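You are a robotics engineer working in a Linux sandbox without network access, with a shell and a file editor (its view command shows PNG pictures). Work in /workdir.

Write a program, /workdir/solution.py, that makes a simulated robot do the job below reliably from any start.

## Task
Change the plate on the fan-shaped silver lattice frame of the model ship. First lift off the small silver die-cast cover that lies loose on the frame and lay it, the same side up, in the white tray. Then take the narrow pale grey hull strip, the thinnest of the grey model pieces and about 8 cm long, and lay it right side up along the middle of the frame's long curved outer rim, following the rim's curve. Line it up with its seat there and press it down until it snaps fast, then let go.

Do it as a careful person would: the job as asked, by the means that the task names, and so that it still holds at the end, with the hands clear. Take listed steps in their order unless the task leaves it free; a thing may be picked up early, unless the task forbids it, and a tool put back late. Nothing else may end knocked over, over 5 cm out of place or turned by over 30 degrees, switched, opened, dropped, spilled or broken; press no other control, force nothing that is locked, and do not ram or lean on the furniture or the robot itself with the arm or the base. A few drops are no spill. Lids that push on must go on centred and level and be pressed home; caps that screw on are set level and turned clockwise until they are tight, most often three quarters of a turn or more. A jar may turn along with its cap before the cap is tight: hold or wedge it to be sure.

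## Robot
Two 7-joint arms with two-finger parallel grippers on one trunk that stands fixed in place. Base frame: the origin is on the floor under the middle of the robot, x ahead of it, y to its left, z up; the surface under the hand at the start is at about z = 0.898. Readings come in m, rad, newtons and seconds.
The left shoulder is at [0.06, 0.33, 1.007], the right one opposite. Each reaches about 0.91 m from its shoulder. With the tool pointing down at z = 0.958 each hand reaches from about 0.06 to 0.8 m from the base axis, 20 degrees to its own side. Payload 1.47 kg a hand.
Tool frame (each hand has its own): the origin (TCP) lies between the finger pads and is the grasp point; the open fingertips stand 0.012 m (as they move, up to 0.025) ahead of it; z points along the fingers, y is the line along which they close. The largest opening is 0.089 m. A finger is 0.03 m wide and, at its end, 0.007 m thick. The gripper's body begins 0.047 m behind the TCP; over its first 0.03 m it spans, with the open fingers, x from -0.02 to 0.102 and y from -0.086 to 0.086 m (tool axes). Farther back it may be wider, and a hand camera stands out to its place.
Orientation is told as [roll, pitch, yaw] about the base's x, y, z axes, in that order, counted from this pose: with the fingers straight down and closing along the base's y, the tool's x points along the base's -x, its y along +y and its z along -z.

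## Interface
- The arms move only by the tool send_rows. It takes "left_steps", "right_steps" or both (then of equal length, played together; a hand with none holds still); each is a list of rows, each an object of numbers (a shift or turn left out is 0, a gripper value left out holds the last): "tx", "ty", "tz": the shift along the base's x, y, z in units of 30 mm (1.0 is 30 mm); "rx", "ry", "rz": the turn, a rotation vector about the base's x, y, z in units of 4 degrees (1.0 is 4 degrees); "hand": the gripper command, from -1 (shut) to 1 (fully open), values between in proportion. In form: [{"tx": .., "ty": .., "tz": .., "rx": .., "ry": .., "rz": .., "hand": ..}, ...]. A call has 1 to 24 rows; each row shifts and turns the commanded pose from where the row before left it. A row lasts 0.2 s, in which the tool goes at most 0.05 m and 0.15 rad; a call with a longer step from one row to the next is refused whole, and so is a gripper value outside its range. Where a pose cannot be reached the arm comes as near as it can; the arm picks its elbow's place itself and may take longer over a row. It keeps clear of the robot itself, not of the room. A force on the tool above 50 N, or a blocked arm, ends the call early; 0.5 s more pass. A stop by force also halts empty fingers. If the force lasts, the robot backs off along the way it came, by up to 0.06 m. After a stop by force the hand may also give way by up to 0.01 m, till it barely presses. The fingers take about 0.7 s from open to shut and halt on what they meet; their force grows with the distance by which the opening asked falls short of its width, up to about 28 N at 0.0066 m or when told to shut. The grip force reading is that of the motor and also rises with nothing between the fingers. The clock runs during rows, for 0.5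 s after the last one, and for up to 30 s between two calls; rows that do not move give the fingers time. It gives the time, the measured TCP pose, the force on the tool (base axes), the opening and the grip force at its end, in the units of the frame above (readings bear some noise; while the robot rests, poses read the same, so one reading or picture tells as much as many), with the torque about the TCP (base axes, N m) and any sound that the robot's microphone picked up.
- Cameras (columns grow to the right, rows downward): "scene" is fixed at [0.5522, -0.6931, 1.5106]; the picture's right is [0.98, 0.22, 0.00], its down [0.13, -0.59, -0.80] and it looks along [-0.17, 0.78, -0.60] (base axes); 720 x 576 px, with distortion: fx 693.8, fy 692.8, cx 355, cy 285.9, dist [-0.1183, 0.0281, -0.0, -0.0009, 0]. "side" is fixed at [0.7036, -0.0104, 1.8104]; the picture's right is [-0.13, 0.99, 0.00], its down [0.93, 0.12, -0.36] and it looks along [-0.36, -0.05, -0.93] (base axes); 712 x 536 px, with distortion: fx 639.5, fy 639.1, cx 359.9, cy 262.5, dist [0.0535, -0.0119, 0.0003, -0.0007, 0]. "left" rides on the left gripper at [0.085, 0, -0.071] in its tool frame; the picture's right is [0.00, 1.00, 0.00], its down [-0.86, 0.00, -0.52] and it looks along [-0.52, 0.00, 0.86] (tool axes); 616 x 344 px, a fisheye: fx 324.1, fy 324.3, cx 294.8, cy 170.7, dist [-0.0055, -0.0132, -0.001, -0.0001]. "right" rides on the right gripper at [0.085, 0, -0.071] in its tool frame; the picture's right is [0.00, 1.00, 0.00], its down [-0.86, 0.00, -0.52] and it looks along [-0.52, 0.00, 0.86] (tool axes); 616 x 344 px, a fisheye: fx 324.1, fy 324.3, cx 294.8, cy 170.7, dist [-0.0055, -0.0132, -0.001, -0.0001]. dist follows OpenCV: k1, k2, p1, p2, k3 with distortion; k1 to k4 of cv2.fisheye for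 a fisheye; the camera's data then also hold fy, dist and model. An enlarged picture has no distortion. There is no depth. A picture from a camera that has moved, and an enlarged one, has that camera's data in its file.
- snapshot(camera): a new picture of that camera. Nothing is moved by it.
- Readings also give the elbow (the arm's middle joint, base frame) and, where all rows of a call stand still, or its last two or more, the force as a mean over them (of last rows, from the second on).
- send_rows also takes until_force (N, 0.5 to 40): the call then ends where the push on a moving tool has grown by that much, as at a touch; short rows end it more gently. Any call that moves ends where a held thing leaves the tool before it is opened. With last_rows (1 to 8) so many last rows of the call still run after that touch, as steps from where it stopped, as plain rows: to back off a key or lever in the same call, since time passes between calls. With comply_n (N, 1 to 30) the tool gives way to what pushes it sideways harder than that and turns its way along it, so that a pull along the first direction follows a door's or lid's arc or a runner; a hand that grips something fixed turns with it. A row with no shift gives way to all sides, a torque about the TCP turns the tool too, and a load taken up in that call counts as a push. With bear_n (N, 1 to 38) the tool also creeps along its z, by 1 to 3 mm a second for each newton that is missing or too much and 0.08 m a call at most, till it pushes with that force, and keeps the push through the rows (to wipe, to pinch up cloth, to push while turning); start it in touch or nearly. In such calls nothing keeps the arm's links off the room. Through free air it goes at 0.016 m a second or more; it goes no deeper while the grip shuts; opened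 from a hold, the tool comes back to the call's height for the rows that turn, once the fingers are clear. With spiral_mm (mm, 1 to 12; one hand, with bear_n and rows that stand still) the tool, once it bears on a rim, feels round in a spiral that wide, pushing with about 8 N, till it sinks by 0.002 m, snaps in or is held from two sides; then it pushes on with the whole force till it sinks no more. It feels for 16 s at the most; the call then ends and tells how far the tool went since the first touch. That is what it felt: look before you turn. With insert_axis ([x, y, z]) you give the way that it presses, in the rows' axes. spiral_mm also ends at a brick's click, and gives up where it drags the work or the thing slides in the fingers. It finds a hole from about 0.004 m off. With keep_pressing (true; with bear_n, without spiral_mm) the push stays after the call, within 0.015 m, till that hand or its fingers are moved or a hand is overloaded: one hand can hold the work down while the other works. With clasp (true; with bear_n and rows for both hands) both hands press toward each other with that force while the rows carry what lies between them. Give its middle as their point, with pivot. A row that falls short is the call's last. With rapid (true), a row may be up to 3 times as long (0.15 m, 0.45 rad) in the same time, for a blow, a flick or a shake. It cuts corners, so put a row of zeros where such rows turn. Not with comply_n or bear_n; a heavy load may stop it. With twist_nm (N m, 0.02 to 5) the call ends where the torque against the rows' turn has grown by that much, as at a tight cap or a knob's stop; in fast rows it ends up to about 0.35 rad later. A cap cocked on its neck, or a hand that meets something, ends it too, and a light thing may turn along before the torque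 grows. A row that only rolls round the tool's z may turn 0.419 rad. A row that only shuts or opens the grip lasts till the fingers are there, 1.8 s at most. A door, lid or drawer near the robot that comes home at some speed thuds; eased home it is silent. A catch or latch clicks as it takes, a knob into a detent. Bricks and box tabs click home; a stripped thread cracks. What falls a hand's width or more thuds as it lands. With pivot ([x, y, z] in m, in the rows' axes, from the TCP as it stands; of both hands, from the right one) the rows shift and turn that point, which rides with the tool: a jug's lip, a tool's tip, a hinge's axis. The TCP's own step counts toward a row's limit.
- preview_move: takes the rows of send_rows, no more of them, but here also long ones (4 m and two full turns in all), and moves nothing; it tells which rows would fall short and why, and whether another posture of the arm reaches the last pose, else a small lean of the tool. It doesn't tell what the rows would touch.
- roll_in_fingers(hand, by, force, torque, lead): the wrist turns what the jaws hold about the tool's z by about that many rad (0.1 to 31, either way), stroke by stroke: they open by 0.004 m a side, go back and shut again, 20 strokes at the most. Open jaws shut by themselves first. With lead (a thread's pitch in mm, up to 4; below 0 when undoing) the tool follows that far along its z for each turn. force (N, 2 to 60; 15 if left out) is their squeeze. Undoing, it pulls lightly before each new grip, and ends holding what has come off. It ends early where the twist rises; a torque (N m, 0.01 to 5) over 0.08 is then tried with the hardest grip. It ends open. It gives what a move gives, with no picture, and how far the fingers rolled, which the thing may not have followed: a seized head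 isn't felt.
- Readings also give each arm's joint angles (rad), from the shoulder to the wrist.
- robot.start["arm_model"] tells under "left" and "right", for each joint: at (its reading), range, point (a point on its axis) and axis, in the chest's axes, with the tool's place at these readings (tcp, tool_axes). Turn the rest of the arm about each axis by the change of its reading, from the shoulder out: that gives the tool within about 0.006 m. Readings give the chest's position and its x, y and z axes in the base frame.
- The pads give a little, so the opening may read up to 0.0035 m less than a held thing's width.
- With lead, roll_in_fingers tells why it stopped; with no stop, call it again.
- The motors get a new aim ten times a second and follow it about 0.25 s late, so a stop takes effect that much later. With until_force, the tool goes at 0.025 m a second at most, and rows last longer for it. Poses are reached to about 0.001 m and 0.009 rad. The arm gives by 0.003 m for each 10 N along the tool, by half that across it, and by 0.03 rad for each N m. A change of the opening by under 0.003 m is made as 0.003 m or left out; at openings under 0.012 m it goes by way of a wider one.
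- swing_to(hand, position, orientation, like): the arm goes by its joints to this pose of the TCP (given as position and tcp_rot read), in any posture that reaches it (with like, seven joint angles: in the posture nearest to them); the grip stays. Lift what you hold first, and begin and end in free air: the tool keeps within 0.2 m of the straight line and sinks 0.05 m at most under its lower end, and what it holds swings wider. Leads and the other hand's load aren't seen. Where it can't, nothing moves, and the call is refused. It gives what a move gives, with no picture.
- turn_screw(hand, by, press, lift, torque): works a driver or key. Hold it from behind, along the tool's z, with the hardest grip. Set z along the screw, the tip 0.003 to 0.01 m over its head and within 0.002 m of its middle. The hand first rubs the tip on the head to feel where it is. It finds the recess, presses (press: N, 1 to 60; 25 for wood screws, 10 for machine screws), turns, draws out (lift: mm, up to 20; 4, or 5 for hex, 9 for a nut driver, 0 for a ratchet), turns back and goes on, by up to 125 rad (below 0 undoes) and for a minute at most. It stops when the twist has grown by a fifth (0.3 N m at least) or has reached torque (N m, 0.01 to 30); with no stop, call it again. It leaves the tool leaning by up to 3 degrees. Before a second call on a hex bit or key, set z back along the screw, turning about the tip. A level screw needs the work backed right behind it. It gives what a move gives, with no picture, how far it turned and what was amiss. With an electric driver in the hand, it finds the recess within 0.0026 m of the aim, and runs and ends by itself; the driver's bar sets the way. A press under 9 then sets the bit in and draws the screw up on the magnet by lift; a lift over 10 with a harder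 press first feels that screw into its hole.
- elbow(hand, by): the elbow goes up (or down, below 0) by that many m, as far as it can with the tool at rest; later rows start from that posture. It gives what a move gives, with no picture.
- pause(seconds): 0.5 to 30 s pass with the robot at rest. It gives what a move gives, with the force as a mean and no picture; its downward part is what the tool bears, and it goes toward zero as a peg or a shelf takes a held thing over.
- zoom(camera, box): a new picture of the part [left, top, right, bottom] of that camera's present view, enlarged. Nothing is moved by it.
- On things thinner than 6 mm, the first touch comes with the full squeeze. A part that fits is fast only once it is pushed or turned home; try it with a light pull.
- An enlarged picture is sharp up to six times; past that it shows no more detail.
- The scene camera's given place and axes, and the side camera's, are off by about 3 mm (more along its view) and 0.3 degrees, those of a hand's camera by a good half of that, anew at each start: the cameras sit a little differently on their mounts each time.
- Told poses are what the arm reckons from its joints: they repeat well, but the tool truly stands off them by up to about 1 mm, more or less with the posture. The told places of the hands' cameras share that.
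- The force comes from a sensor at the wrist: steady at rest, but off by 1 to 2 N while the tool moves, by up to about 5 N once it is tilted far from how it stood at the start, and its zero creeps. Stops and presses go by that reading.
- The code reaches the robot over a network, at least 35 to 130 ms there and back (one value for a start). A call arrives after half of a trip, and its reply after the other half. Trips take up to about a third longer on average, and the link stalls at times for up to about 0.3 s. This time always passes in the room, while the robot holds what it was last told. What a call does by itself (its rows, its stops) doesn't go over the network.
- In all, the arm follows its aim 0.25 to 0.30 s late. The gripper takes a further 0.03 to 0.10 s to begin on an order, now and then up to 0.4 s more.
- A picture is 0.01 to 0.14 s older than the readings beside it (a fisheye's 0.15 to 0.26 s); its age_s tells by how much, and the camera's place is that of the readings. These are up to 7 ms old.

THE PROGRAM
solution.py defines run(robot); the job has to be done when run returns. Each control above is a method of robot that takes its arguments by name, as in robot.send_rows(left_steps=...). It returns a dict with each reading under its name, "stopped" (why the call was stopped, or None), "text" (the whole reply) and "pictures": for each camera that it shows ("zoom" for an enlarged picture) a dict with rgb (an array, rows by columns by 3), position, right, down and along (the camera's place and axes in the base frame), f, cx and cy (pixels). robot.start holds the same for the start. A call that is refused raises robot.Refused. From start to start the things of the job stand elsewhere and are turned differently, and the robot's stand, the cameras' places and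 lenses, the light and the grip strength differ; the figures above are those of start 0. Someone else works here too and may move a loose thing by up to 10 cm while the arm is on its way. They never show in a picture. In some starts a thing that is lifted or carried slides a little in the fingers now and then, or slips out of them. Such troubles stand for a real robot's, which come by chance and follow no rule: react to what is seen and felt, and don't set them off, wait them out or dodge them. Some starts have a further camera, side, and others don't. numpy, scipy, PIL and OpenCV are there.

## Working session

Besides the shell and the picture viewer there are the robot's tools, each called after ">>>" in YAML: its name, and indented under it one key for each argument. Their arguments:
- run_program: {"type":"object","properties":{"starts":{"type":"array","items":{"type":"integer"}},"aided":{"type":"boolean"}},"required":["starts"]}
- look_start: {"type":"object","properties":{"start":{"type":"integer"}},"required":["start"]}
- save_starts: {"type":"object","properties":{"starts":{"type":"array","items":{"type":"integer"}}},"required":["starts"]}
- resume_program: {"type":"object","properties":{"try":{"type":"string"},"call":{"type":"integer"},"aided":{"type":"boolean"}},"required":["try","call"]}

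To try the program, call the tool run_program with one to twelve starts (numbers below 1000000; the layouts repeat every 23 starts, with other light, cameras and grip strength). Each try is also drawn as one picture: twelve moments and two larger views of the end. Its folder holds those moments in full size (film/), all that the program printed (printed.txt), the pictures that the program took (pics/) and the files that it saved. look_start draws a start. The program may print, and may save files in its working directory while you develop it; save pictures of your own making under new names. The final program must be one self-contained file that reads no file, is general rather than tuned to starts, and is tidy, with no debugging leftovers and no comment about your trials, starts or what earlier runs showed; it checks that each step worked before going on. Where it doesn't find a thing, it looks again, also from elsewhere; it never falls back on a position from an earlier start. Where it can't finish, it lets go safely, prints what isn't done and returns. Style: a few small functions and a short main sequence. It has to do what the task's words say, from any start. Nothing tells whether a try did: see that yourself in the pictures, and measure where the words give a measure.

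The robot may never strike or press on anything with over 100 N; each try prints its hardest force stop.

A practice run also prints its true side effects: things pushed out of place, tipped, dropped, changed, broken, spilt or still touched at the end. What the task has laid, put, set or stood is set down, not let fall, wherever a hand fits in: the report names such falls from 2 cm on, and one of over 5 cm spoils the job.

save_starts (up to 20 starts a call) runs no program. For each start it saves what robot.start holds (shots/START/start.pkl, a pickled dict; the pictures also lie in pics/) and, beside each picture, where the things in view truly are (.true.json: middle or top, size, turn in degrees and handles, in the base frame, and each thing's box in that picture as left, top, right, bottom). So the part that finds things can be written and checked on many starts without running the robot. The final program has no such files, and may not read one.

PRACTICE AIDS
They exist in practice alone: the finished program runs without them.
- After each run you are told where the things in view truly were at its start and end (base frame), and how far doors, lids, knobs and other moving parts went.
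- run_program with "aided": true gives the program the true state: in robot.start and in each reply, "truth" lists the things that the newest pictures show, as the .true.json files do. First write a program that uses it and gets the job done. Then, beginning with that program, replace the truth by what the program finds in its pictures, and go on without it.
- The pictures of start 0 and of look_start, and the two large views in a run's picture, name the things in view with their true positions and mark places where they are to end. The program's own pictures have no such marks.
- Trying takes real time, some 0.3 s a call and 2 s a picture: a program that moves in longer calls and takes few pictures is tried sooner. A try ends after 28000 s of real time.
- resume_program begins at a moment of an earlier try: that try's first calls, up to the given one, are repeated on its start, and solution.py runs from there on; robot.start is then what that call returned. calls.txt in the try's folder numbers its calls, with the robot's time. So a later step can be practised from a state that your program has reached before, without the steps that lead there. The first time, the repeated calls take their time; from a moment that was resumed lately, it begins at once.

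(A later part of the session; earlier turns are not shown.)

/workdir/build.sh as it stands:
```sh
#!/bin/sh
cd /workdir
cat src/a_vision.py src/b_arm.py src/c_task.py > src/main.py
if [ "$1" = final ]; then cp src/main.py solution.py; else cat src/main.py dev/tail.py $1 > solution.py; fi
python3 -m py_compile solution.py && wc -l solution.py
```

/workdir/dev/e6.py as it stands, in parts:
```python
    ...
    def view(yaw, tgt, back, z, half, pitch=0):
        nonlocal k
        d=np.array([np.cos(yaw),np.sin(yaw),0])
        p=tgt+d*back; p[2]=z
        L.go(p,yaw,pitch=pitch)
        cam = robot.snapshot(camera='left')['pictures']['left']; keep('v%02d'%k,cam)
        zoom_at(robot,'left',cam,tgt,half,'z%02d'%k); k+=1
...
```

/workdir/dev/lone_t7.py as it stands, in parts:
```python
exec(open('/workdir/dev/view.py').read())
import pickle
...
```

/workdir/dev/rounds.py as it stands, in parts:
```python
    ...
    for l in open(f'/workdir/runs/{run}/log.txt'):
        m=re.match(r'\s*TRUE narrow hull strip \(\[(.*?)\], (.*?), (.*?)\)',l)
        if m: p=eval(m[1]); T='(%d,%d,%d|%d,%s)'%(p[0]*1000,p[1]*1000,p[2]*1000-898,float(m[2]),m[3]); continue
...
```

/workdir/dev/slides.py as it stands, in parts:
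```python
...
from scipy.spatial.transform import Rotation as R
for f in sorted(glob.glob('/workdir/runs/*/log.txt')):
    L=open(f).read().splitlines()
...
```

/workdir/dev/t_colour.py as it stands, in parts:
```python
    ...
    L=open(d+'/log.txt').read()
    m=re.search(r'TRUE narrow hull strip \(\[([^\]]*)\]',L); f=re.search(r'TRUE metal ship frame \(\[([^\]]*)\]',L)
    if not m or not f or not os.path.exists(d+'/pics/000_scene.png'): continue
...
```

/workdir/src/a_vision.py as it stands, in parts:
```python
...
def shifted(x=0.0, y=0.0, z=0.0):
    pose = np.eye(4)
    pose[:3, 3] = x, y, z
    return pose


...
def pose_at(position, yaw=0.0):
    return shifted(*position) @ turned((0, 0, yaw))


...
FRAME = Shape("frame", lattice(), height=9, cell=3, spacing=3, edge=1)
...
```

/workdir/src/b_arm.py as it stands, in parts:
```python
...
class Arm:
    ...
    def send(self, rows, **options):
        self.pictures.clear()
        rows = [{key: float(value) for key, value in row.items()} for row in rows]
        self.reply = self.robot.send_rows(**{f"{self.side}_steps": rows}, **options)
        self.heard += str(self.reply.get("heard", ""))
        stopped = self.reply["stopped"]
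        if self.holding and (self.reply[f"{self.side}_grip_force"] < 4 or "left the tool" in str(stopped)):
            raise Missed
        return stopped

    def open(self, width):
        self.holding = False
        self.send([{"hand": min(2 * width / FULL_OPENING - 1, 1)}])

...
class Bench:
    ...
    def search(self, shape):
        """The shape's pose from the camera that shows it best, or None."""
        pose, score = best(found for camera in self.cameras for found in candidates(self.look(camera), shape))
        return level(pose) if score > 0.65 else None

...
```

```bash
cd /workdir; cat > dev/edges.py <<'E'
exec(open('/workdir/dev/view.py').read())
import re,ast
tot=0; out=[]
for f in sorted(glob.glob('runs/*/log.txt')):
    L=open(f).read().splitlines(); st=None; fr=None; pend=False
    for i,l in enumerate(L):
        if 'TRUE metal ship frame' in l: fr=ast.literal_eval(l[l.index('('):])
        if 'TRUE narrow hull strip' in l: st=ast.literal_eval(l[l.index('('):])
        if 'left the tool' in l or re.search(r'op=[0-6]\.\d g=[0-3] ',l) and 'follow' in l: pend=True
        if pend and "snapshot {'camera': 'scene'}" in l and st and fr:
            pend=False
            for m in L[i+1:i+3]:
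                if 'TRUE narrow hull strip' in m: st=ast.literal_eval(m[m.index('('):])
            if st[0][2] is None or st[2] is None: continue
            tot+=1
            F=pose_at(fr[0],np.radians(fr[1]+90))@shifted(x=0.0885)
            P=FRAME.points@F[:3,:3].T+F[:3,3]
            d=np.linalg.norm(P[:,:2]-st[0][:2],axis=1).min()
            if 35<st[2]<145: out.append((f.split('/')[1],i,st,round(d*1000)))
print(tot)
for o in out: print(o)
E
python3 dev/edges.py
```

```text
124
('054_start51', 360, ([0.4, 0.188, 0.903], 91.0, 90), 139)
('055_start2', 619, ([0.396, 0.148, 0.903], 89.0, 90), 203)
('062_start27', 649, ([0.4, 0.141, 0.902], 95.0, 90), 163)
```

```bash
cd /workdir; cut -c1-150 runs/081_start16/log.txt | sed -n '90,200p' | grep -E 'TRUE narrow|lone|find|STOP .*left|heard' | head -50; cp -r src src_v8; ./build.sh; cat dev/rounds.py | head -8
```

```text
      TRUE narrow hull strip ([0.365, -0.088, 0.908], 114.0, 177)
      TRUE narrow hull strip ([0.364, -0.088, 0.908], 116.0, 178)
      TRUE narrow hull strip ([0.365, -0.087, 0.919], 116.0, 178)
      TRUE narrow hull strip ([0.401, 0.157, 0.918], 94.0, 179)
 59 190.7 L send<follow n=24  p=[400.1, 128.7, 954.4] rot=[-0.3, -40.3, 90.3] F=[-0.2, 0.3, -0.1] op=4.8 g=0 STOP the held thing left the tool; the co
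      TRUE narrow hull strip ([0.394, 0.153, 0.899], -93.0, 0)
      lone [0.4, 0.04, 1.09] ['(393.4 151.2 901.3 | 0.00 0.00 177.40)']
      findZ strip (394.9 154.3 902.0 | -0.06 -0.94 -3.24) 0.96 0.00
      findZ UPT (394.7 151.1 900.9 | 1.29 1.12 -1.37) 0.76 0.00
      find frame (484.5 -173.5 908.3 | -0.06 -0.02 0.11) 0.90 0.62
      find frame (478.3 -172.5 910.2 | 0.16 0.04 0.32) 0.89 0.61
      findZ strip (396.6 158.0 901.7 | 0.21 -2.14 -3.10) 0.95 0.00
      findZ UPT (396.5 154.3 901.3 | 0.83 -0.66 -1.20) 0.75 0.00
      TRUE narrow hull strip ([0.395, 0.153, 0.899], -95.0, 4)
      TRUE narrow hull strip ([0.395, 0.152, 0.918], -95.0, 4)
      TRUE narrow hull strip ([0.449, -0.178, 0.917], -92.0, 5)
      TRUE narrow hull strip ([0.476, -0.174, 0.917], -90.0, 4)
      TRUE narrow hull strip ([0.476, -0.174, 0.911], -90.0, 3)
      TRUE narrow hull strip ([0.476, -0.174, 0.911], -90.0, 1)
      TRUE narrow hull strip ([0.476, -0.174, 0.91], -89.0, 0)
 97 241.2 R send<work_in n=3 {'bear_n': 12} p=[475.3, -168.1, 934.4] rot=[0.4, 0.5, -87.9] F=[-0.7, 0.5, 10.6] op=0.0 g=22  {'heard': 'snap'}
      TRUE narrow hull strip ([0.476, -0.174, 0.909], -89.0, 0)
912 solution.py
import re,sys
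for run in sys.argv[1:]:
    T='';out=[];t0=None
    for l in open(f'/workdir/runs/{run}/log.txt'):
        m=re.match(r'\s*TRUE narrow hull strip \(\[(.*?)\], (.*?), (.*?)\)',l)
        if m: p=eval(m[1]); T='(%d,%d,%d|%d,%s)'%(p[0]*1000,p[1]*1000,p[2]*1000-898,float(m[2]),m[3]); continue
        m=re.match(r'\s*(\d+) +([\d.]+) ([LR]) (\S+) .*p=(\[.*?\]) rot=(\[.*?\]).* op=([\d.]+) g=(\d+)(.*)',l)
        if not m:
```

>>> run_program:
  starts: [16,79,80,72,73,27,30,7,1,95,103,22]
  aided: true

```text
start 16: the program ran to its end; ended at 121 s after 84 calls; force stops 0; side effects: none; picture: runs/082_start16/film.png
truly, at the start (base frame, m): die-cast hull cover middle [0.421, -0.173, 0.912], turned -90.0 degrees; parts tray top [0.67, -0.05, 0.903], turned -90.0 degrees; metal ship frame middle [0.39, -0.172, 0.903], turned -90.0 degrees; narrow hull strip middle [0.399, 0.148, 0.899], turned -90.0 degrees; strip of black tape middle [0.599, -0.211, 0.9], turned -90.0 degrees; tweezers middle [0.646, 0.08, 0.905], turned -21.0 degrees; tweezers leg middle [0.641, 0.088, 0.905], turned to -0.0 degrees (shut 0.0, open 5.0); phone middle [0.645, 0.243, 0.906], turned -96.0 degrees; nipper handle middle [0.661, -0.227, 0.904], turned to -0.0 degrees (shut 0.0, open 16.0); remote number 9 key middle [0.701, 0.16, 0.917], slid to -0.0 (shut 0.0, open 0.001); computer mouse middle [0.661, -0.337, 0.918], turned -78.0 degrees; remote number 8 key middle [0.704, 0.17, 0.917], slid to -0.0 (shut 0.0, open 0.001); remote number 7 key middle [0.707, 0.181, 0.917], slid to -0.0 (shut 0.0, open 0.001); remote number 6 key middle [0.711, 0.157, 0.917], slid to -0.0 (shut 0.0, open 0.001); measuring cup middle [0.714, 0.11, 0.916], turned -90.0 degrees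; remote number 5 key middle [0.714, 0.167, 0.917], slid to -0.0 (shut 0.0, open 0.001)
truly, at the end (base frame, m): die-cast hull cover middle [0.668, -0.048, 0.909], turned -91.0 degrees; parts tray top [0.67, -0.05, 0.903], turned -90.0 degrees; metal ship frame middle [0.39, -0.172, 0.903], turned -90.0 degrees; bridge deck middle [0.398, 0.663, 0.907], turned -90.0 degrees; model holder stand middle [0.61, -0.492, 0.93], turned -90.0 degrees; pipette middle [0.593, 0.458, 0.905], turned 8.0 degrees; white charging plug middle [0.577, 0.519, 0.9], turned 180.0 degrees; work light key middle [0.623, 0.493, 0.936], slid to -0.0 (shut 0.0, open 0.001); mixing cup middle [0.631, 0.44, 0.92], turned -50.0 degrees; cable clip middle [0.607, 0.355, 0.906], turned -62.0 degrees; black pigment tub middle [0.584, -0.639, 0.922], turned -90.0 degrees; pocket work light middle [0.643, 0.488, 0.915], turned -90.0 degrees; narrow hull strip middle [0.476, -0.174, 0.909], turned -90.0 degrees; hand drill grip middle [0.647, -0.491, 0.914], turned -86.0 degrees; port frame screw middle [0.31, -0.128, 0.913], turned to 0.0 degrees (shut 0.0, open 3240.0); work light dimmer key middle [0.667, 0.493, 0.936], slid to -0.0 (shut 0.0, open 0.001)
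truly, parts that move: tweezers leg turns from 0 (shut) to 5 (open) degrees: -0 at the start, -0 to -0 on the way, -0 at the end; nipper handle turns from 0 (shut) to 16 (open) degrees: -0 at the start, -0 to -0 on the way, -0 at the end; remote number 9 key slides from 0 (shut) to 1 (open) mm: -0 at the start, -0 to -0 on the way, -0 at the end; remote number 8 key slides from 0 (shut) to 1 (open) mm: -0 at the start, -0 to -0 on the way, -0 at the end; remote number 7 key slides from 0 (shut) to 1 (open) mm: -0 at the start, -0 to -0 on the way, -0 at the end; remote number 6 key slides from 0 (shut) to 1 (open) mm: -0 at the start, -0 to -0 on the way, -0 at the end; remote number 5 key slides from 0 (shut) to 1 (open) mm: -0 at the start, -0 to -0 on the way, -0 at the end; work light key slides from 0 (shut) to 1 (open) mm: -0 at the start, -0 to -0 on the way, -0 at the end
slips 0 short 0

start 79: the program ran to its end; ended at 138 s after 96 calls; force stops 0; side effects: none; picture: runs/082_start79/film.png
truly, at the start (base frame, m): die-cast hull cover middle [0.458, -0.051, 0.912], turned -90.0 degrees; parts tray top [0.67, 0.0, 0.903], turned -90.0 degrees; metal ship frame middle [0.427, -0.05, 0.903], turned -90.0 degrees; narrow hull strip middle [0.399, 0.198, 0.899], turned -90.0 degrees; strip of black tape middle [0.599, -0.161, 0.9], turned -90.0 degrees; nipper handle middle [0.661, -0.177, 0.904], turned to -0.0 degrees (shut 0.0, open 16.0); tweezers middle [0.646, 0.13, 0.905], turned -21.0 degrees; parts tray middle [0.67, 0.0, 0.91], turned -90.0 degrees; tweezers leg middle [0.641, 0.138, 0.905], turned to -0.0 degrees (shut 0.0, open 5.0); computer mouse middle [0.661, -0.287, 0.918], turned -78.0 degrees; phone middle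 [0.645, 0.293, 0.906], turned -96.0 degrees; sprue nippers middle [0.707, -0.18, 0.904], turned -106.0 degrees; cable clip middle [0.607, 0.405, 0.906], turned -62.0 degrees; remote number 7 key middle [0.707, 0.231, 0.917], slid to -0.0 (shut 0.0, open 0.001); remote number 6 key middle [0.711, 0.207, 0.917], slid to -0.0 (shut 0.0, open 0.001); measuring cup middle [0.714, 0.16, 0.916], turned -90.0 degrees
truly, at the end (base frame, m): die-cast hull cover middle [0.669, -0.001, 0.909], turned -92.0 degrees; parts tray top [0.67, 0.0, 0.903], turned -90.0 degrees; metal ship frame middle [0.427, -0.05, 0.903], turned -90.0 degrees; model holder stand middle [0.61, -0.442, 0.93], turned -90.0 degrees; pipette middle [0.593, 0.508, 0.905], turned 8.0 degrees; bridge deck middle [0.398, 0.713, 0.907], turned -90.0 degrees; black pigment tub middle [0.584, -0.589, 0.922], turned -90.0 degrees; cable clip middle [0.607, 0.405, 0.906], turned -62.0 degrees; white charging plug middle [0.577, 0.569, 0.9], turned 180.0 degrees; work light key middle [0.623, 0.543, 0.936], slid to -0.0 (shut 0.0, open 0.001); mixing cup middle [0.631, 0.49, 0.92], turned -50.0 degrees; hand drill grip middle [0.647, -0.441, 0.914], turned -86.0 degrees; pocket work light middle [0.643, 0.538, 0.915], turned -90.0 degrees; lamp remote key middle [0.663, 0.443, 0.922], slid to -0.0 (shut 0.0, open 0.001); work light dimmer key middle [0.667, 0.543, 0.936], slid to -0.0 (shut 0.0, open 0.001); pink sanding stick middle [0.651, -0.385, 0.902], turned -28.0 degrees
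truly, parts that move: nipper handle turns from 0 (shut) to 16 (open) degrees: -0 at the start, -0 to -0 on the way, -0 at the end; tweezers leg turns from 0 (shut) to 5 (open) degrees: -0 at the start, -0 to -0 on the way, -0 at the end; remote number 7 key slides from 0 (shut) to 1 (open) mm: -0 at the start, -0 to -0 on the way, -0 at the end; remote number 6 key slides from 0 (shut) to 1 (open) mm: -0 at the start, -0 to -0 on the way, -0 at the end; remote number 5 key slides from 0 (shut) to 1 (open) mm: -0 at the start, -0 to -0 on the way, -0 at the end; starboard frame screw turns from 0 (shut) to 3240 (open) degrees: -0 at the start, -0 to -0 on the way, 0 at the end; port frame screw turns from 0 (shut) to 3240 (open) degrees: -0 at the start, -0 to -0 on the way, 0 at the end; work light key slides from 0 (shut) to 1 (open) mm: -0 at the start, -0 to -0 on the way, -0 at the end
slips 1 short 0

start 80: the program ran to its end; ended at 186 s after 133 calls; force stops 0; side effects: none; picture: runs/082_start80/film.png
truly, at the start (base frame, m): die-cast hull cover middle [0.421, -0.169, 0.912], turned -90.0 degrees; parts tray top [0.67, -0.05, 0.903], turned -90.0 degrees; metal ship frame middle [0.39, -0.168, 0.903], turned -90.0 degrees; starboard frame screw middle [0.309, -0.212, 0.913], turned to -0.0 degrees (shut 0.0, open 3240.0); port frame screw middle [0.309, -0.124, 0.913], turned to -0.0 degrees (shut 0.0, open 3240.0); strip of black tape middle [0.599, -0.211, 0.9], turned -90.0 degrees; narrow hull strip middle [0.399, 0.148, 0.899], turned -90.0 degrees; computer mouse middle [0.661, -0.337, 0.918], turned -78.0 degrees; nipper handle middle [0.661, -0.227, 0.904], turned to -0.0 degrees (shut 0.0, open 16.0); model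 holder stand middle [0.61, -0.492, 0.93], turned -90.0 degrees; window insert middle [0.649, -0.402, 0.901], turned -19.0 degrees; window insert middle [0.659, -0.403, 0.901], turned -7.0 degrees; pink sanding stick middle [0.651, -0.435, 0.902], turned -28.0 degrees; window insert middle [0.669, -0.408, 0.901], turned -63.0 degrees; window insert middle [0.676, -0.398, 0.901], turned -86.0 degrees; window insert middle [0.684, -0.388, 0.901], turned -40.0 degrees
truly, at the end (base frame, m): die-cast hull cover middle [0.675, -0.046, 0.909], turned 89.0 degrees; parts tray top [0.67, -0.05, 0.903], turned -90.0 degrees; metal ship frame middle [0.389, -0.168, 0.903], turned -90.0 degrees; bridge deck middle [0.398, 0.663, 0.907], turned -90.0 degrees; model holder stand middle [0.61, -0.492, 0.93], turned -90.0 degrees; pipette middle [0.593, 0.458, 0.905], turned 8.0 degrees; white charging plug middle [0.577, 0.519, 0.9], turned 180.0 degrees; work light key middle [0.623, 0.493, 0.936], slid to -0.0 (shut 0.0, open 0.001); mixing cup middle [0.631, 0.44, 0.92], turned -50.0 degrees; cable clip middle [0.607, 0.355, 0.906], turned -62.0 degrees; black pigment tub middle [0.584, -0.639, 0.922], turned -90.0 degrees; pocket work light middle [0.643, 0.488, 0.915], turned -90.0 degrees; hand drill grip middle [0.647, -0.491, 0.914], turned -86.0 degrees; narrow hull strip middle [0.475, -0.17, 0.909], turned -90.0 degrees; work light dimmer key middle [0.667, 0.493, 0.936], slid to -0.0 (shut 0.0, open 0.001); port frame screw middle [0.309, -0.124, 0.913], turned to 0.0 degrees (shut 0.0, open 3240.0)
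truly, parts that move: starboard frame screw turns from 0 (shut) to 3240 (open) degrees: -0 at the start, -0 to -0 on the way, 0 at the end; port frame screw turns from 0 (shut) to 3240 (open) degrees: -0 at the start, -0 to -0 on the way, 0 at the end; nipper handle turns from 0 (shut) to 16 (open) degrees: -0 at the start, -0 to -0 on the way, -0 at the end; work light key slides from 0 (shut) to 1 (open) mm: -0 at the start, -0 to -0 on the way, -0 at the end; tweezers leg turns from 0 (shut) to 5 (open) degrees: -0 at the start, -0 to -0 on the way, -0 at the end; remote number 9 key slides from 0 (shut) to 1 (open) mm: -0 at the start, -0 to -0 on the way, -0 at the end; remote number 8 key slides from 0 (shut) to 1 (open) mm: -0 at the start, -0 to -0 on the way, -0 at the end; remote number 7 key slides from 0 (shut) to 1 (open) mm: -0 at the start, -0 to -0 on the way, -0 at the end
slips 1 short 0

start 72: the program ran to its end; ended at 121 s after 80 calls; force stops 0; side effects: none; picture: runs/082_start72/film.png
truly, at the start (base frame, m): die-cast hull cover middle [0.511, -0.101, 0.912], turned -90.0 degrees; parts tray top [0.72, -0.05, 0.903], turned -90.0 degrees; metal ship frame middle [0.48, -0.1, 0.903], turned -90.0 degrees; narrow hull strip middle [0.449, 0.148, 0.899], turned -90.0 degrees; strip of black tape middle [0.649, -0.211, 0.9], turned -90.0 degrees; tweezers middle [0.696, 0.08, 0.905], turned -21.0 degrees; tweezers leg middle [0.691, 0.088, 0.905], turned to -0.0 degrees (shut 0.0, open 5.0); phone middle [0.695, 0.243, 0.906], turned -96.0 degrees; cable clip middle [0.657, 0.355, 0.906], turned -62.0 degrees; nipper handle middle [0.711, -0.227, 0.904], turned to -0.0 degrees (shut 0.0, open 16.0); remote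 number 9 key middle [0.751, 0.16, 0.917], slid to -0.0 (shut 0.0, open 0.001); remote number 8 key middle [0.754, 0.17, 0.917], slid to -0.0 (shut 0.0, open 0.001); remote number 7 key middle [0.757, 0.181, 0.917], slid to -0.0 (shut 0.0, open 0.001); parts tray middle [0.72, -0.05, 0.91], turned -90.0 degrees; remote number 6 key middle [0.761, 0.157, 0.917], slid to -0.0 (shut 0.0, open 0.001)
truly, at the end (base frame, m): die-cast hull cover middle [0.72, -0.048, 0.909], turned 90.0 degrees; parts tray top [0.72, -0.05, 0.903], turned -90.0 degrees; metal ship frame middle [0.48, -0.1, 0.903], turned -90.0 degrees; bridge deck middle [0.448, 0.663, 0.907], turned -90.0 degrees; model holder stand middle [0.66, -0.492, 0.93], turned -90.0 degrees; pipette middle [0.643, 0.458, 0.905], turned 8.0 degrees; white charging plug middle [0.627, 0.519, 0.9], turned 180.0 degrees; work light key middle [0.673, 0.493, 0.936], slid to -0.0 (shut 0.0, open 0.001); cable clip middle [0.657, 0.355, 0.906], turned -62.0 degrees; mixing cup middle [0.681, 0.44, 0.92], turned -50.0 degrees; black pigment tub middle [0.634, -0.639, 0.922], turned -90.0 degrees; water bottle cap middle [0.45, 0.86, 1.051], turned -90.0 degrees; pocket work light middle [0.693, 0.488, 0.915], turned -90.0 degrees; hand drill grip middle [0.697, -0.491, 0.914], turned -86.0 degrees
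truly, parts that move: tweezers leg turns from 0 (shut) to 5 (open) degrees: -0 at the start, -0 to -0 on the way, -0 at the end; nipper handle turns from 0 (shut) to 16 (open) degrees: -0 at the start, -0 to -0 on the way, -0 at the end; remote number 9 key slides from 0 (shut) to 1 (open) mm: -0 at the start, -0 to -0 on the way, -0 at the end; remote number 8 key slides from 0 (shut) to 1 (open) mm: -0 at the start, -0 to -0 on the way, -0 at the end; remote number 7 key slides from 0 (shut) to 1 (open) mm: -0 at the start, -0 to -0 on the way, -0 at the end; remote number 6 key slides from 0 (shut) to 1 (open) mm: -0 at the start, -0 to -0 on the way, -0 at the end; work light key slides from 0 (shut) to 1 (open) mm: -0 at the start, -0 to -0 on the way, -0 at the end; port frame screw turns from 0 (shut) to 3240 (open) degrees: -0 at the start, -0 to -0 on the way, 0 at the end
slips 0 short 0

start 73: the program ran to its end; ended at 123 s after 82 calls; force stops 0; side effects: none; picture: runs/082_start73/film.png
truly, at the start (base frame, m): die-cast hull cover middle [0.421, -0.161, 0.912], turned -90.0 degrees; parts tray top [0.67, 0.0, 0.903], turned -90.0 degrees; metal ship frame middle [0.39, -0.16, 0.903], turned -90.0 degrees; port frame screw middle [0.309, -0.116, 0.913], turned to -0.0 degrees (shut 0.0, open 3240.0); starboard frame screw middle [0.309, -0.204, 0.913], turned to -0.0 degrees (shut 0.0, open 3240.0); narrow hull strip middle [0.399, 0.198, 0.899], turned -90.0 degrees; strip of black tape middle [0.599, -0.161, 0.9], turned -90.0 degrees; tweezers middle [0.646, 0.13, 0.905], turned -21.0 degrees; tweezers leg middle [0.641, 0.138, 0.905], turned to -0.0 degrees (shut 0.0, open 5.0); nipper handle middle [0.661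, -0.177, 0.904], turned to -0.0 degrees (shut 0.0, open 16.0); parts tray middle [0.67, 0.0, 0.91], turned -90.0 degrees; computer mouse middle [0.661, -0.287, 0.918], turned -78.0 degrees; phone middle [0.645, 0.293, 0.906], turned -96.0 degrees; remote number 9 key middle [0.701, 0.21, 0.917], slid to -0.0 (shut 0.0, open 0.001); measuring cup middle [0.714, 0.16, 0.916], turned -90.0 degrees; remote number 8 key middle [0.704, 0.22, 0.917], slid to -0.0 (shut 0.0, open 0.001)
truly, at the end (base frame, m): die-cast hull cover middle [0.669, -0.004, 0.909], turned 90.0 degrees; parts tray top [0.67, 0.0, 0.903], turned -90.0 degrees; metal ship frame middle [0.39, -0.16, 0.903], turned -90.0 degrees; starboard frame screw middle [0.309, -0.204, 0.913], turned to 0.0 degrees (shut 0.0, open 3240.0); model holder stand middle [0.61, -0.442, 0.93], turned -90.0 degrees; pipette middle [0.593, 0.508, 0.905], turned 8.0 degrees; bridge deck middle [0.398, 0.713, 0.907], turned -90.0 degrees; black pigment tub middle [0.584, -0.589, 0.922], turned -90.0 degrees; cable clip middle [0.607, 0.405, 0.906], turned -62.0 degrees; white charging plug middle [0.577, 0.569, 0.9], turned 180.0 degrees; work light key middle [0.623, 0.543, 0.936], slid to -0.0 (shut 0.0, open 0.001); mixing cup middle [0.631, 0.49, 0.92], turned -50.0 degrees; hand drill grip middle [0.647, -0.441, 0.914], turned -86.0 degrees; pocket work light middle [0.643, 0.538, 0.915], turned -90.0 degrees; lamp remote key middle [0.663, 0.443, 0.922], slid to -0.0 (shut 0.0, open 0.001); narrow hull strip middle [0.476, -0.162, 0.909], turned -90.0 degrees
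truly, parts that move: port frame screw turns from 0 (shut) to 3240 (open) degrees: -0 at the start, -0 to -0 on the way, 0 at the end; starboard frame screw turns from 0 (shut) to 3240 (open) degrees: -0 at the start, -0 to -0 on the way, 0 at the end; tweezers leg turns from 0 (shut) to 5 (open) degrees: -0 at the start, -0 to -0 on the way, -0 at the end; nipper handle turns from 0 (shut) to 16 (open) degrees: -0 at the start, -0 to -0 on the way, -0 at the end; remote number 9 key slides from 0 (shut) to 1 (open) mm: -0 at the start, -0 to -0 on the way, -0 at the end; remote number 8 key slides from 0 (shut) to 1 (open) mm: -0 at the start, -0 to -0 on the way, -0 at the end; work light key slides from 0 (shut) to 1 (open) mm: -0 at the start, -0 to -0 on the way, -0 at the end; remote number 3 key slides from 0 (shut) to 1 (open) mm: -0 at the start, -0 to -0 on the way, -0 at the end
slips 0 short 0

start 27: the program ran to its end; ended at 116 s after 72 calls; force stops 0; side effects: none; picture: runs/082_start27/film.png
truly, at the start (base frame, m): die-cast hull cover middle [0.421, -0.161, 0.912], turned -90.0 degrees; parts tray top [0.67, 0.0, 0.903], turned -90.0 degrees; metal ship frame middle [0.39, -0.16, 0.903], turned -90.0 degrees; narrow hull strip middle [0.399, 0.198, 0.899], turned -90.0 degrees; strip of black tape middle [0.599, -0.161, 0.9], turned -90.0 degrees; tweezers middle [0.646, 0.13, 0.905], turned -21.0 degrees; tweezers leg middle [0.641, 0.138, 0.905], turned to -0.0 degrees (shut 0.0, open 5.0); computer mouse middle [0.661, -0.287, 0.918], turned -78.0 degrees; phone middle [0.645, 0.293, 0.906], turned -96.0 degrees; nipper handle middle [0.661, -0.177, 0.904], turned to -0.0 degrees (shut 0.0, open 16.0);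 model holder stand middle [0.61, -0.442, 0.93], turned -90.0 degrees; remote number 9 key middle [0.701, 0.211, 0.917], slid to -0.0 (shut 0.0, open 0.001); parts tray middle [0.67, 0.0, 0.91], turned -90.0 degrees
truly, at the end (base frame, m): die-cast hull cover middle [0.671, 0.009, 0.909], turned 88.0 degrees; parts tray top [0.67, 0.0, 0.903], turned -90.0 degrees; metal ship frame middle [0.391, -0.159, 0.903], turned -90.0 degrees; model holder stand middle [0.61, -0.442, 0.93], turned -90.0 degrees; pipette middle [0.593, 0.508, 0.905], turned 8.0 degrees; bridge deck middle [0.398, 0.713, 0.907], turned -90.0 degrees; black pigment tub middle [0.584, -0.589, 0.922], turned -90.0 degrees; cable clip middle [0.607, 0.405, 0.906], turned -62.0 degrees; white charging plug middle [0.576, 0.569, 0.9], turned 180.0 degrees; work light key middle [0.623, 0.543, 0.936], slid to -0.0 (shut 0.0, open 0.001); mixing cup middle [0.631, 0.491, 0.92], turned -50.0 degrees; hand drill grip middle [0.647, -0.441, 0.914], turned -86.0 degrees; pocket work light middle [0.643, 0.538, 0.915], turned -90.0 degrees; narrow hull strip middle [0.477, -0.16, 0.909], turned -89.0 degrees; port frame screw middle [0.31, -0.116, 0.913], turned to 0.0 degrees (shut 0.0, open 3240.0); pink sanding stick middle [0.651, -0.385, 0.902], turned -28.0 degrees
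truly, parts that move: tweezers leg turns from 0 (shut) to 5 (open) degrees: -0 at the start, -0 to -0 on the way, -0 at the end; nipper handle turns from 0 (shut) to 16 (open) degrees: -0 at the start, -0 to -0 on the way, -0 at the end; remote number 9 key slides from 0 (shut) to 1 (open) mm: -0 at the start, -0 to -0 on the way, -0 at the end; starboard frame screw turns from 0 (shut) to 3240 (open) degrees: -0 at the start, -0 to -0 on the way, 0 at the end; port frame screw turns from 0 (shut) to 3240 (open) degrees: -0 at the start, -0 to -0 on the way, 0 at the end; torch button slides from 0 (shut) to 2 (open) mm: -0 at the start, -0 to -0 on the way, -0 at the end; remote number 6 key slides from 0 (shut) to 1 (open) mm: -0 at the start, -0 to -0 on the way, -0 at the end; remote number 3 key slides from 0 (shut) to 1 (open) mm: -0 at the start, -0 to -0 on the way, -0 at the end
slips 0 short 0

start 30: the program ran to its end; ended at 102 s after 75 calls; force stops 0; side effects: none; picture: runs/082_start30/film.png
truly, at the start (base frame, m): die-cast hull cover middle [0.319, -0.151, 0.912], turned -90.0 degrees; parts tray top [0.62, -0.1, 0.903], turned -90.0 degrees; metal ship frame middle [0.288, -0.15, 0.903], turned -90.0 degrees; starboard frame screw middle [0.207, -0.194, 0.913], turned to -0.0 degrees (shut 0.0, open 3240.0); port frame screw middle [0.207, -0.106, 0.913], turned to -0.0 degrees (shut 0.0, open 3240.0); narrow hull strip middle [0.349, 0.098, 0.899], turned -90.0 degrees; strip of black tape middle [0.549, -0.261, 0.9], turned -90.0 degrees; tweezers middle [0.596, 0.03, 0.905], turned -21.0 degrees; tweezers leg middle [0.591, 0.038, 0.905], turned to -0.0 degrees (shut 0.0, open 5.0); phone middle [0.595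, 0.193, 0.906], turned -96.0 degrees; nipper handle middle [0.611, -0.277, 0.904], turned to -0.0 degrees (shut 0.0, open 16.0); remote number 9 key middle [0.651, 0.11, 0.917], slid to -0.0 (shut 0.0, open 0.001); parts tray middle [0.62, -0.1, 0.91], turned -90.0 degrees; remote number 8 key middle [0.654, 0.12, 0.917], slid to -0.0 (shut 0.0, open 0.001); remote number 7 key middle [0.657, 0.131, 0.917], slid to -0.0 (shut 0.0, open 0.001); cable clip middle [0.557, 0.305, 0.906], turned -62.0 degrees
truly, at the end (base frame, m): die-cast hull cover middle [0.62, -0.095, 0.909], turned -91.0 degrees; parts tray top [0.62, -0.1, 0.903], turned -90.0 degrees; metal ship frame middle [0.288, -0.15, 0.903], turned -90.0 degrees; bridge deck middle [0.348, 0.613, 0.907], turned -90.0 degrees; white charging plug middle [0.527, 0.469, 0.9], turned 180.0 degrees; work light key middle [0.573, 0.443, 0.936], slid to -0.0 (shut 0.0, open 0.001); pipette middle [0.543, 0.408, 0.905], turned 8.0 degrees; model holder stand middle [0.56, -0.542, 0.93], turned -90.0 degrees; mixing cup middle [0.581, 0.39, 0.92], turned -50.0 degrees; pocket work light middle [0.593, 0.438, 0.915], turned -90.0 degrees; cable clip middle [0.557, 0.305, 0.906], turned -62.0 degrees; water bottle cap middle [0.35, 0.81, 1.051], turned -90.0 degrees; hand drill grip middle [0.597, -0.541, 0.914], turned -86.0 degrees; small camera middle [0.607, 0.544, 0.922], turned -148.0 degrees; starboard frame screw middle [0.207, -0.194, 0.913], turned to 0.0 degrees (shut 0.0, open 3240.0); pink sanding stick middle [0.601, -0.485, 0.902], turned -28.0 degrees
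truly, parts that move: starboard frame screw turns from 0 (shut) to 3240 (open) degrees: -0 at the start, -0 to -0 on the way, 0 at the end; port frame screw turns from 0 (shut) to 3240 (open) degrees: -0 at the start, -0 to -0 on the way, 0 at the end; tweezers leg turns from 0 (shut) to 5 (open) degrees: -0 at the start, -0 to -0 on the way, -0 at the end; nipper handle turns from 0 (shut) to 16 (open) degrees: -0 at the start, -0 to -0 on the way, -0 at the end; remote number 9 key slides from 0 (shut) to 1 (open) mm: -0 at the start, -0 to -0 on the way, -0 at the end; remote number 8 key slides from 0 (shut) to 1 (open) mm: -0 at the start, -0 to -0 on the way, -0 at the end; remote number 7 key slides from 0 (shut) to 1 (open) mm: -0 at the start, -0 to -0 on the way, -0 at the end; work light key slides from 0 (shut) to 1 (open) mm: -0 at the start, -0 to -0 on the way, -0 at the end
slips 0 short 0

start 7: the program ran to its end; ended at 107 s after 78 calls; force stops 0; side effects: none; picture: runs/082_start7/film.png
truly, at the start (base frame, m): die-cast hull cover middle [0.319, -0.151, 0.912], turned -90.0 degrees; parts tray top [0.62, -0.1, 0.903], turned -90.0 degrees; metal ship frame middle [0.288, -0.15, 0.903], turned -90.0 degrees; starboard frame screw middle [0.207, -0.194, 0.913], turned to -0.0 degrees (shut 0.0, open 3240.0); narrow hull strip middle [0.349, 0.098, 0.899], turned -90.0 degrees; strip of black tape middle [0.549, -0.261, 0.9], turned -90.0 degrees; port frame screw middle [0.207, -0.106, 0.913], turned to -0.0 degrees (shut 0.0, open 3240.0); nipper handle middle [0.611, -0.277, 0.904], turned to -0.0 degrees (shut 0.0, open 16.0); computer mouse middle [0.611, -0.387, 0.918], turned -78.0 degrees; tweezers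 leg middle [0.591, 0.038, 0.905], turned to -0.0 degrees (shut 0.0, open 5.0); tweezers middle [0.596, 0.03, 0.905], turned -21.0 degrees; phone middle [0.595, 0.193, 0.906], turned -96.0 degrees; window insert middle [0.599, -0.452, 0.901], turned -19.0 degrees; sprue nippers middle [0.657, -0.28, 0.904], turned -106.0 degrees; window insert middle [0.609, -0.453, 0.901], turned -7.0 degrees; model holder stand middle [0.56, -0.542, 0.93], turned -90.0 degrees
truly, at the end (base frame, m): die-cast hull cover middle [0.618, -0.097, 0.909], turned -91.0 degrees; parts tray top [0.62, -0.1, 0.903], turned -90.0 degrees; metal ship frame middle [0.287, -0.15, 0.903], turned -90.0 degrees; bridge deck middle [0.348, 0.613, 0.907], turned -90.0 degrees; white charging plug middle [0.527, 0.469, 0.9], turned 180.0 degrees; work light key middle [0.573, 0.443, 0.936], slid to -0.0 (shut 0.0, open 0.001); pipette middle [0.543, 0.408, 0.905], turned 8.0 degrees; model holder stand middle [0.56, -0.542, 0.93], turned -90.0 degrees; mixing cup middle [0.581, 0.39, 0.92], turned -50.0 degrees; pocket work light middle [0.593, 0.438, 0.915], turned -90.0 degrees; work light dimmer key middle [0.617, 0.443, 0.936], slid to -0.0 (shut 0.0, open 0.001); cable clip middle [0.557, 0.305, 0.906], turned -62.0 degrees; water bottle cap middle [0.35, 0.81, 1.051], turned -90.0 degrees; window insert middle [0.599, -0.452, 0.901], turned -19.0 degrees; hand drill grip middle [0.597, -0.541, 0.914], turned -86.0 degrees; small camera middle [0.607, 0.544, 0.922], turned -148.0 degrees
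truly, parts that move: starboard frame screw turns from 0 (shut) to 3240 (open) degrees: -0 at the start, -0 to -0 on the way, 0 at the end; port frame screw turns from 0 (shut) to 3240 (open) degrees: -0 at the start, -0 to -0 on the way, 0 at the end; nipper handle turns from 0 (shut) to 16 (open) degrees: -0 at the start, -0 to -0 on the way, -0 at the end; tweezers leg turns from 0 (shut) to 5 (open) degrees: -0 at the start, -0 to -0 on the way, -0 at the end; work light key slides from 0 (shut) to 1 (open) mm: -0 at the start, -0 to -0 on the way, -0 at the end; work light dimmer key slides from 0 (shut) to 1 (open) mm: -0 at the start, -0 to -0 on the way, -0 at the end; remote number 9 key slides from 0 (shut) to 1 (open) mm: -0 at the start, -0 to -0 on the way, -0 at the end; remote number 6 key slides from 0 (shut) to 1 (open) mm: -0 at the start, -0 to -0 on the way, -0 at the end
slips 0 short 1

start 1: the program ran to its end; ended at 790 s after 575 calls; force stops 2, the hardest at 50 N; side effects: none; picture: runs/082_start1/film.png
truly, at the start (base frame, m): die-cast hull cover middle [0.513, -0.051, 0.912], turned -90.0 degrees; parts tray top [0.72, 0.0, 0.903], turned -90.0 degrees; metal ship frame middle [0.482, -0.05, 0.903], turned -90.0 degrees; narrow hull strip middle [0.449, 0.198, 0.899], turned -90.0 degrees; starboard frame screw middle [0.401, -0.094, 0.913], turned to -0.0 degrees (shut 0.0, open 3240.0); phone middle [0.695, 0.293, 0.906], turned -96.0 degrees; tweezers middle [0.696, 0.13, 0.905], turned -21.0 degrees; tweezers leg middle [0.691, 0.138, 0.905], turned to -0.0 degrees (shut 0.0, open 5.0); strip of black tape middle [0.649, -0.161, 0.9], turned -90.0 degrees; cable clip middle [0.657, 0.405, 0.906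], turned -62.0 degrees; remote number 9 key middle [0.751, 0.21, 0.917], slid to -0.0 (shut 0.0, open 0.001); remote number 8 key middle [0.754, 0.22, 0.917], slid to -0.0 (shut 0.0, open 0.001); remote number 7 key middle [0.757, 0.231, 0.917], slid to -0.0 (shut 0.0, open 0.001); remote number 6 key middle [0.761, 0.207, 0.917], slid to -0.0 (shut 0.0, open 0.001); remote number 5 key middle [0.764, 0.217, 0.917], slid to -0.0 (shut 0.0, open 0.001); remote number 4 key middle [0.767, 0.227, 0.917], slid to -0.0 (shut 0.0, open 0.001)
truly, at the end (base frame, m): die-cast hull cover middle [0.719, 0.011, 0.909], turned -93.0 degrees; parts tray top [0.73, 0.002, 0.903], turned -90.0 degrees; metal ship frame middle [0.481, -0.055, 0.903], turned -92.0 degrees; bridge deck middle [0.448, 0.713, 0.907], turned -90.0 degrees; model holder stand middle [0.66, -0.442, 0.93], turned -90.0 degrees; pipette middle [0.643, 0.508, 0.905], turned 8.0 degrees; black pigment tub middle [0.634, -0.589, 0.922], turned -90.0 degrees; white charging plug middle [0.627, 0.569, 0.9], turned 180.0 degrees; cable clip middle [0.657, 0.405, 0.906], turned -62.0 degrees; work light key middle [0.673, 0.543, 0.936], slid to -0.0 (shut 0.0, open 0.001); mixing cup middle [0.681, 0.49, 0.92], turned -50.0 degrees; starboard frame screw middle [0.399, -0.096, 0.913], turned to 0.0 degrees (shut 0.0, open 3240.0); hand drill grip middle [0.697, -0.441, 0.914], turned -86.0 degrees
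truly, parts that move: starboard frame screw turns from 0 (shut) to 3240 (open) degrees: -0 at the start, -0 to -0 on the way, 0 at the end; tweezers leg turns from 0 (shut) to 5 (open) degrees: -0 at the start, -0 to -0 on the way, -0 at the end; remote number 9 key slides from 0 (shut) to 1 (open) mm: -0 at the start, -0 to -0 on the way, -0 at the end; remote number 8 key slides from 0 (shut) to 1 (open) mm: -0 at the start, -0 to -0 on the way, -0 at the end; remote number 7 key slides from 0 (shut) to 1 (open) mm: -0 at the start, -0 to -0 on the way, -0 at the end; remote number 6 key slides from 0 (shut) to 1 (open) mm: -0 at the start, -0 to -0 on the way, -0 at the end; remote number 5 key slides from 0 (shut) to 1 (open) mm: -0 at the start, -0 to -0 on the way, -0 at the end; remote number 4 key slides from 0 (shut) to 1 (open) mm: -0 at the start, -0 to -0 on the way, -0 at the end
slips 8 short 1

start 95: the program ran to its end; ended at 461 s after 322 calls; force stops 1, the hardest at 50 N; side effects: none; picture: runs/082_start95/film.png
truly, at the start (base frame, m): die-cast hull cover middle [0.511, -0.101, 0.912], turned -90.0 degrees; parts tray top [0.72, -0.05, 0.903], turned -90.0 degrees; metal ship frame middle [0.48, -0.1, 0.903], turned -90.0 degrees; narrow hull strip middle [0.449, 0.148, 0.899], turned -90.0 degrees; strip of black tape middle [0.649, -0.211, 0.9], turned -90.0 degrees; tweezers middle [0.696, 0.08, 0.905], turned -21.0 degrees; tweezers leg middle [0.691, 0.088, 0.905], turned to -0.0 degrees (shut 0.0, open 5.0); phone middle [0.695, 0.243, 0.906], turned -96.0 degrees; nipper handle middle [0.711, -0.227, 0.904], turned to -0.0 degrees (shut 0.0, open 16.0); remote number 9 key middle [0.751, 0.16,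 0.917], slid to -0.0 (shut 0.0, open 0.001); parts tray middle [0.72, -0.05, 0.91], turned -90.0 degrees; remote number 8 key middle [0.754, 0.17, 0.917], slid to -0.0 (shut 0.0, open 0.001); cable clip middle [0.657, 0.355, 0.906], turned -62.0 degrees; measuring cup middle [0.764, 0.11, 0.916], turned -90.0 degrees; remote number 6 key middle [0.761, 0.157, 0.917], slid to -0.0 (shut 0.0, open 0.001); remote number 7 key middle [0.757, 0.181, 0.917], slid to -0.0 (shut 0.0, open 0.001)
truly, at the end (base frame, m): die-cast hull cover middle [0.715, -0.051, 0.909], turned -93.0 degrees; parts tray top [0.72, -0.05, 0.903], turned -90.0 degrees; metal ship frame middle [0.363, 0.137, 0.903], turned -96.0 degrees; bridge deck middle [0.448, 0.663, 0.907], turned -90.0 degrees; port frame screw middle [0.287, 0.189, 0.913], turned to 0.0 degrees (shut 0.0, open 3240.0); model holder stand middle [0.66, -0.492, 0.93], turned -90.0 degrees; pipette middle [0.643, 0.458, 0.905], turned 8.0 degrees; white charging plug middle [0.627, 0.519, 0.9], turned 180.0 degrees; work light key middle [0.673, 0.493, 0.936], slid to -0.0 (shut 0.0, open 0.001); cable clip middle [0.657, 0.355, 0.906], turned -62.0 degrees; narrow hull strip middle [0.45, 0.126, 0.91], turned -90.0 degrees; mixing cup middle [0.681, 0.44, 0.92], turned -50.0 degrees; black pigment tub middle [0.634, -0.639, 0.922], turned -90.0 degrees; starboard frame screw middle [0.278, 0.101, 0.913], turned to 0.0 degrees (shut 0.0, open 3240.0); water bottle cap middle [0.45, 0.86, 1.051], turned -90.0 degrees; pocket work light middle [0.693, 0.488, 0.915], turned -90.0 degrees
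truly, parts that move: tweezers leg turns from 0 (shut) to 5 (open) degrees: -0 at the start, -0 to -0 on the way, -0 at the end; nipper handle turns from 0 (shut) to 16 (open) degrees: -0 at the start, -0 to -0 on the way, -0 at the end; remote number 9 key slides from 0 (shut) to 1 (open) mm: -0 at the start, -0 to -0 on the way, -0 at the end; remote number 8 key slides from 0 (shut) to 1 (open) mm: -0 at the start, -0 to -0 on the way, -0 at the end; remote number 6 key slides from 0 (shut) to 1 (open) mm: -0 at the start, -0 to -0 on the way, -0 at the end; remote number 7 key slides from 0 (shut) to 1 (open) mm: -0 at the start, -0 to -0 on the way, -0 at the end; work light key slides from 0 (shut) to 1 (open) mm: -0 at the start, -0 to -0 on the way, -0 at the end; port frame screw turns from 0 (shut) to 3240 (open) degrees: -0 at the start, -0 to -0 on the way, 0 at the end
Not done: snapping the strip onto the rim (the strip is nowhere to be seen).
slips 2 short 0

start 103: the program ran to its end; ended at 134 s after 99 calls; force stops 0; side effects: none; picture: runs/082_start103/film.png
truly, at the start (base frame, m): die-cast hull cover middle [0.421, -0.169, 0.912], turned -90.0 degrees; parts tray top [0.67, -0.05, 0.903], turned -90.0 degrees; metal ship frame middle [0.39, -0.168, 0.903], turned -90.0 degrees; narrow hull strip middle [0.399, 0.148, 0.899], turned -90.0 degrees; tweezers middle [0.646, 0.08, 0.905], turned -21.0 degrees; tweezers leg middle [0.641, 0.088, 0.905], turned to -0.0 degrees (shut 0.0, open 5.0); strip of black tape middle [0.599, -0.211, 0.9], turned -90.0 degrees; phone middle [0.645, 0.243, 0.906], turned -96.0 degrees; parts tray middle [0.67, -0.05, 0.91], turned -90.0 degrees; remote number 9 key middle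 [0.701, 0.16, 0.917], slid to -0.0 (shut 0.0, open 0.001); measuring cup middle [0.714, 0.11, 0.916], turned -90.0 degrees; remote number 8 key middle [0.704, 0.17, 0.917], slid to -0.0 (shut 0.0, open 0.001); remote number 6 key middle [0.711, 0.157, 0.917], slid to -0.0 (shut 0.0, open 0.001); remote number 5 key middle [0.714, 0.167, 0.917], slid to -0.0 (shut 0.0, open 0.001); wooden stick middle [0.723, 0.127, 0.911], turned 141.0 degrees; remote number 3 key middle [0.721, 0.154, 0.917], slid to -0.0 (shut 0.0, open 0.001)
truly, at the end (base frame, m): die-cast hull cover middle [0.668, -0.049, 0.909], turned -92.0 degrees; parts tray top [0.67, -0.05, 0.903], turned -90.0 degrees; metal ship frame middle [0.39, -0.168, 0.903], turned -90.0 degrees; bridge deck middle [0.398, 0.663, 0.907], turned -90.0 degrees; starboard frame screw middle [0.31, -0.212, 0.913], turned to 0.0 degrees (shut 0.0, open 3240.0); model holder stand middle [0.61, -0.492, 0.93], turned -90.0 degrees; pipette middle [0.593, 0.458, 0.905], turned 8.0 degrees; white charging plug middle [0.577, 0.519, 0.9], turned 180.0 degrees; work light key middle [0.623, 0.493, 0.936], slid to -0.0 (shut 0.0, open 0.001); mixing cup middle [0.631, 0.44, 0.92], turned -50.0 degrees; cable clip middle [0.607, 0.355, 0.906], turned -62.0 degrees; black pigment tub middle [0.584, -0.639, 0.922], turned -90.0 degrees; pocket work light middle [0.643, 0.488, 0.915], turned -90.0 degrees; hand drill grip middle [0.647, -0.491, 0.914], turned -86.0 degrees; narrow hull strip middle [0.476, -0.169, 0.909], turned -89.0 degrees; pink sanding stick middle [0.651, -0.435, 0.902], turned -28.0 degrees
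truly, parts that move: tweezers leg turns from 0 (shut) to 5 (open) degrees: -0 at the start, -0 to -0 on the way, -0 at the end; remote number 9 key slides from 0 (shut) to 1 (open) mm: -0 at the start, -0 to -0 on the way, -0 at the end; remote number 8 key slides from 0 (shut) to 1 (open) mm: -0 at the start, -0 to -0 on the way, -0 at the end; remote number 6 key slides from 0 (shut) to 1 (open) mm: -0 at the start, -0 to -0 on the way, -0 at the end; remote number 5 key slides from 0 (shut) to 1 (open) mm: -0 at the start, -0 to -0 on the way, -0 at the end; remote number 3 key slides from 0 (shut) to 1 (open) mm: -0 at the start, -0 to -0 on the way, -0 at the end; work light key slides from 0 (shut) to 1 (open) mm: -0 at the start, -0 to -0 on the way, -0 at the end; nipper handle turns from 0 (shut) to 16 (open) degrees: -0 at the start, -0 to -0 on the way, -0 at the end
slips 1 short 0

start 22: the program ran to its end; ended at 257 s after 187 calls; force stops 0; side effects: none; picture: runs/082_start22/film.png
truly, at the start (base frame, m): die-cast hull cover middle [0.471, -0.208, 0.912], turned -90.0 degrees; parts tray top [0.72, -0.05, 0.903], turned -90.0 degrees; metal ship frame middle [0.44, -0.207, 0.903], turned -90.0 degrees; narrow hull strip middle [0.449, 0.148, 0.899], turned -90.0 degrees; strip of black tape middle [0.649, -0.211, 0.9], turned -90.0 degrees; computer mouse middle [0.711, -0.337, 0.918], turned -78.0 degrees; model holder stand middle [0.66, -0.492, 0.93], turned -90.0 degrees; nipper handle middle [0.711, -0.227, 0.904], turned to -0.0 degrees (shut 0.0, open 16.0); pink sanding stick middle [0.701, -0.435, 0.902], turned -28.0 degrees; tweezers middle [0.696, 0.08, 0.905], turned -21.0 degrees; tweezers leg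 middle [0.691, 0.088, 0.905], turned to -0.0 degrees (shut 0.0, open 5.0); window insert middle [0.734, -0.388, 0.901], turned -40.0 degrees; hand drill grip middle [0.697, -0.491, 0.914], turned -86.0 degrees; sprue nippers middle [0.757, -0.23, 0.904], turned -106.0 degrees; short sanding stick middle [0.727, -0.43, 0.901], turned -33.0 degrees; window insert middle [0.743, -0.398, 0.901], turned -28.0 degrees
truly, at the end (base frame, m): die-cast hull cover middle [0.715, -0.047, 0.909], turned -93.0 degrees; parts tray top [0.72, -0.05, 0.903], turned -90.0 degrees; metal ship frame middle [0.44, -0.207, 0.903], turned -90.0 degrees; bridge deck middle [0.448, 0.663, 0.907], turned -90.0 degrees; model holder stand middle [0.66, -0.492, 0.93], turned -90.0 degrees; narrow hull strip middle [0.526, -0.209, 0.909], turned -90.0 degrees; pipette middle [0.643, 0.458, 0.905], turned 8.0 degrees; white charging plug middle [0.627, 0.519, 0.9], turned 180.0 degrees; work light key middle [0.673, 0.493, 0.936], slid to -0.0 (shut 0.0, open 0.001); cable clip middle [0.657, 0.355, 0.906], turned -62.0 degrees; mixing cup middle [0.681, 0.44, 0.92], turned -50.0 degrees; black pigment tub middle [0.634, -0.639, 0.922], turned -90.0 degrees; camera record key middle [0.683, 0.595, 0.949], slid to -0.0 (shut 0.0, open 0.001); water bottle cap middle [0.45, 0.86, 1.051], turned -90.0 degrees; pocket work light middle [0.693, 0.488, 0.915], turned -90.0 degrees; hand drill grip middle [0.697, -0.491, 0.914], turned -86.0 degrees
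truly, parts that move: nipper handle turns from 0 (shut) to 16 (open) degrees: -0 at the start, -0 to -0 on the way, -0 at the end; tweezers leg turns from 0 (shut) to 5 (open) degrees: -0 at the start, -0 to -0 on the way, -0 at the end; work light key slides from 0 (shut) to 1 (open) mm: -0 at the start, -0 to -0 on the way, -0 at the end; camera record key slides from 0 (shut) to 1 (open) mm: -0 at the start, -0 to -0 on the way, -0 at the end; port frame screw turns from 0 (shut) to 3240 (open) degrees: -0 at the start, -0 to -0 on the way, 0 at the end; starboard frame screw turns from 0 (shut) to 3240 (open) degrees: -0 at the start, -0 to -0 on the way, 0 at the end; remote number 3 key slides from 0 (shut) to 1 (open) mm: -0 at the start, -0 to -0 on the way, -0 at the end; torch button slides from 0 (shut) to 2 (open) mm: -0 at the start, -0 to -0 on the way, -0 at the end
slips 4 short 3
```

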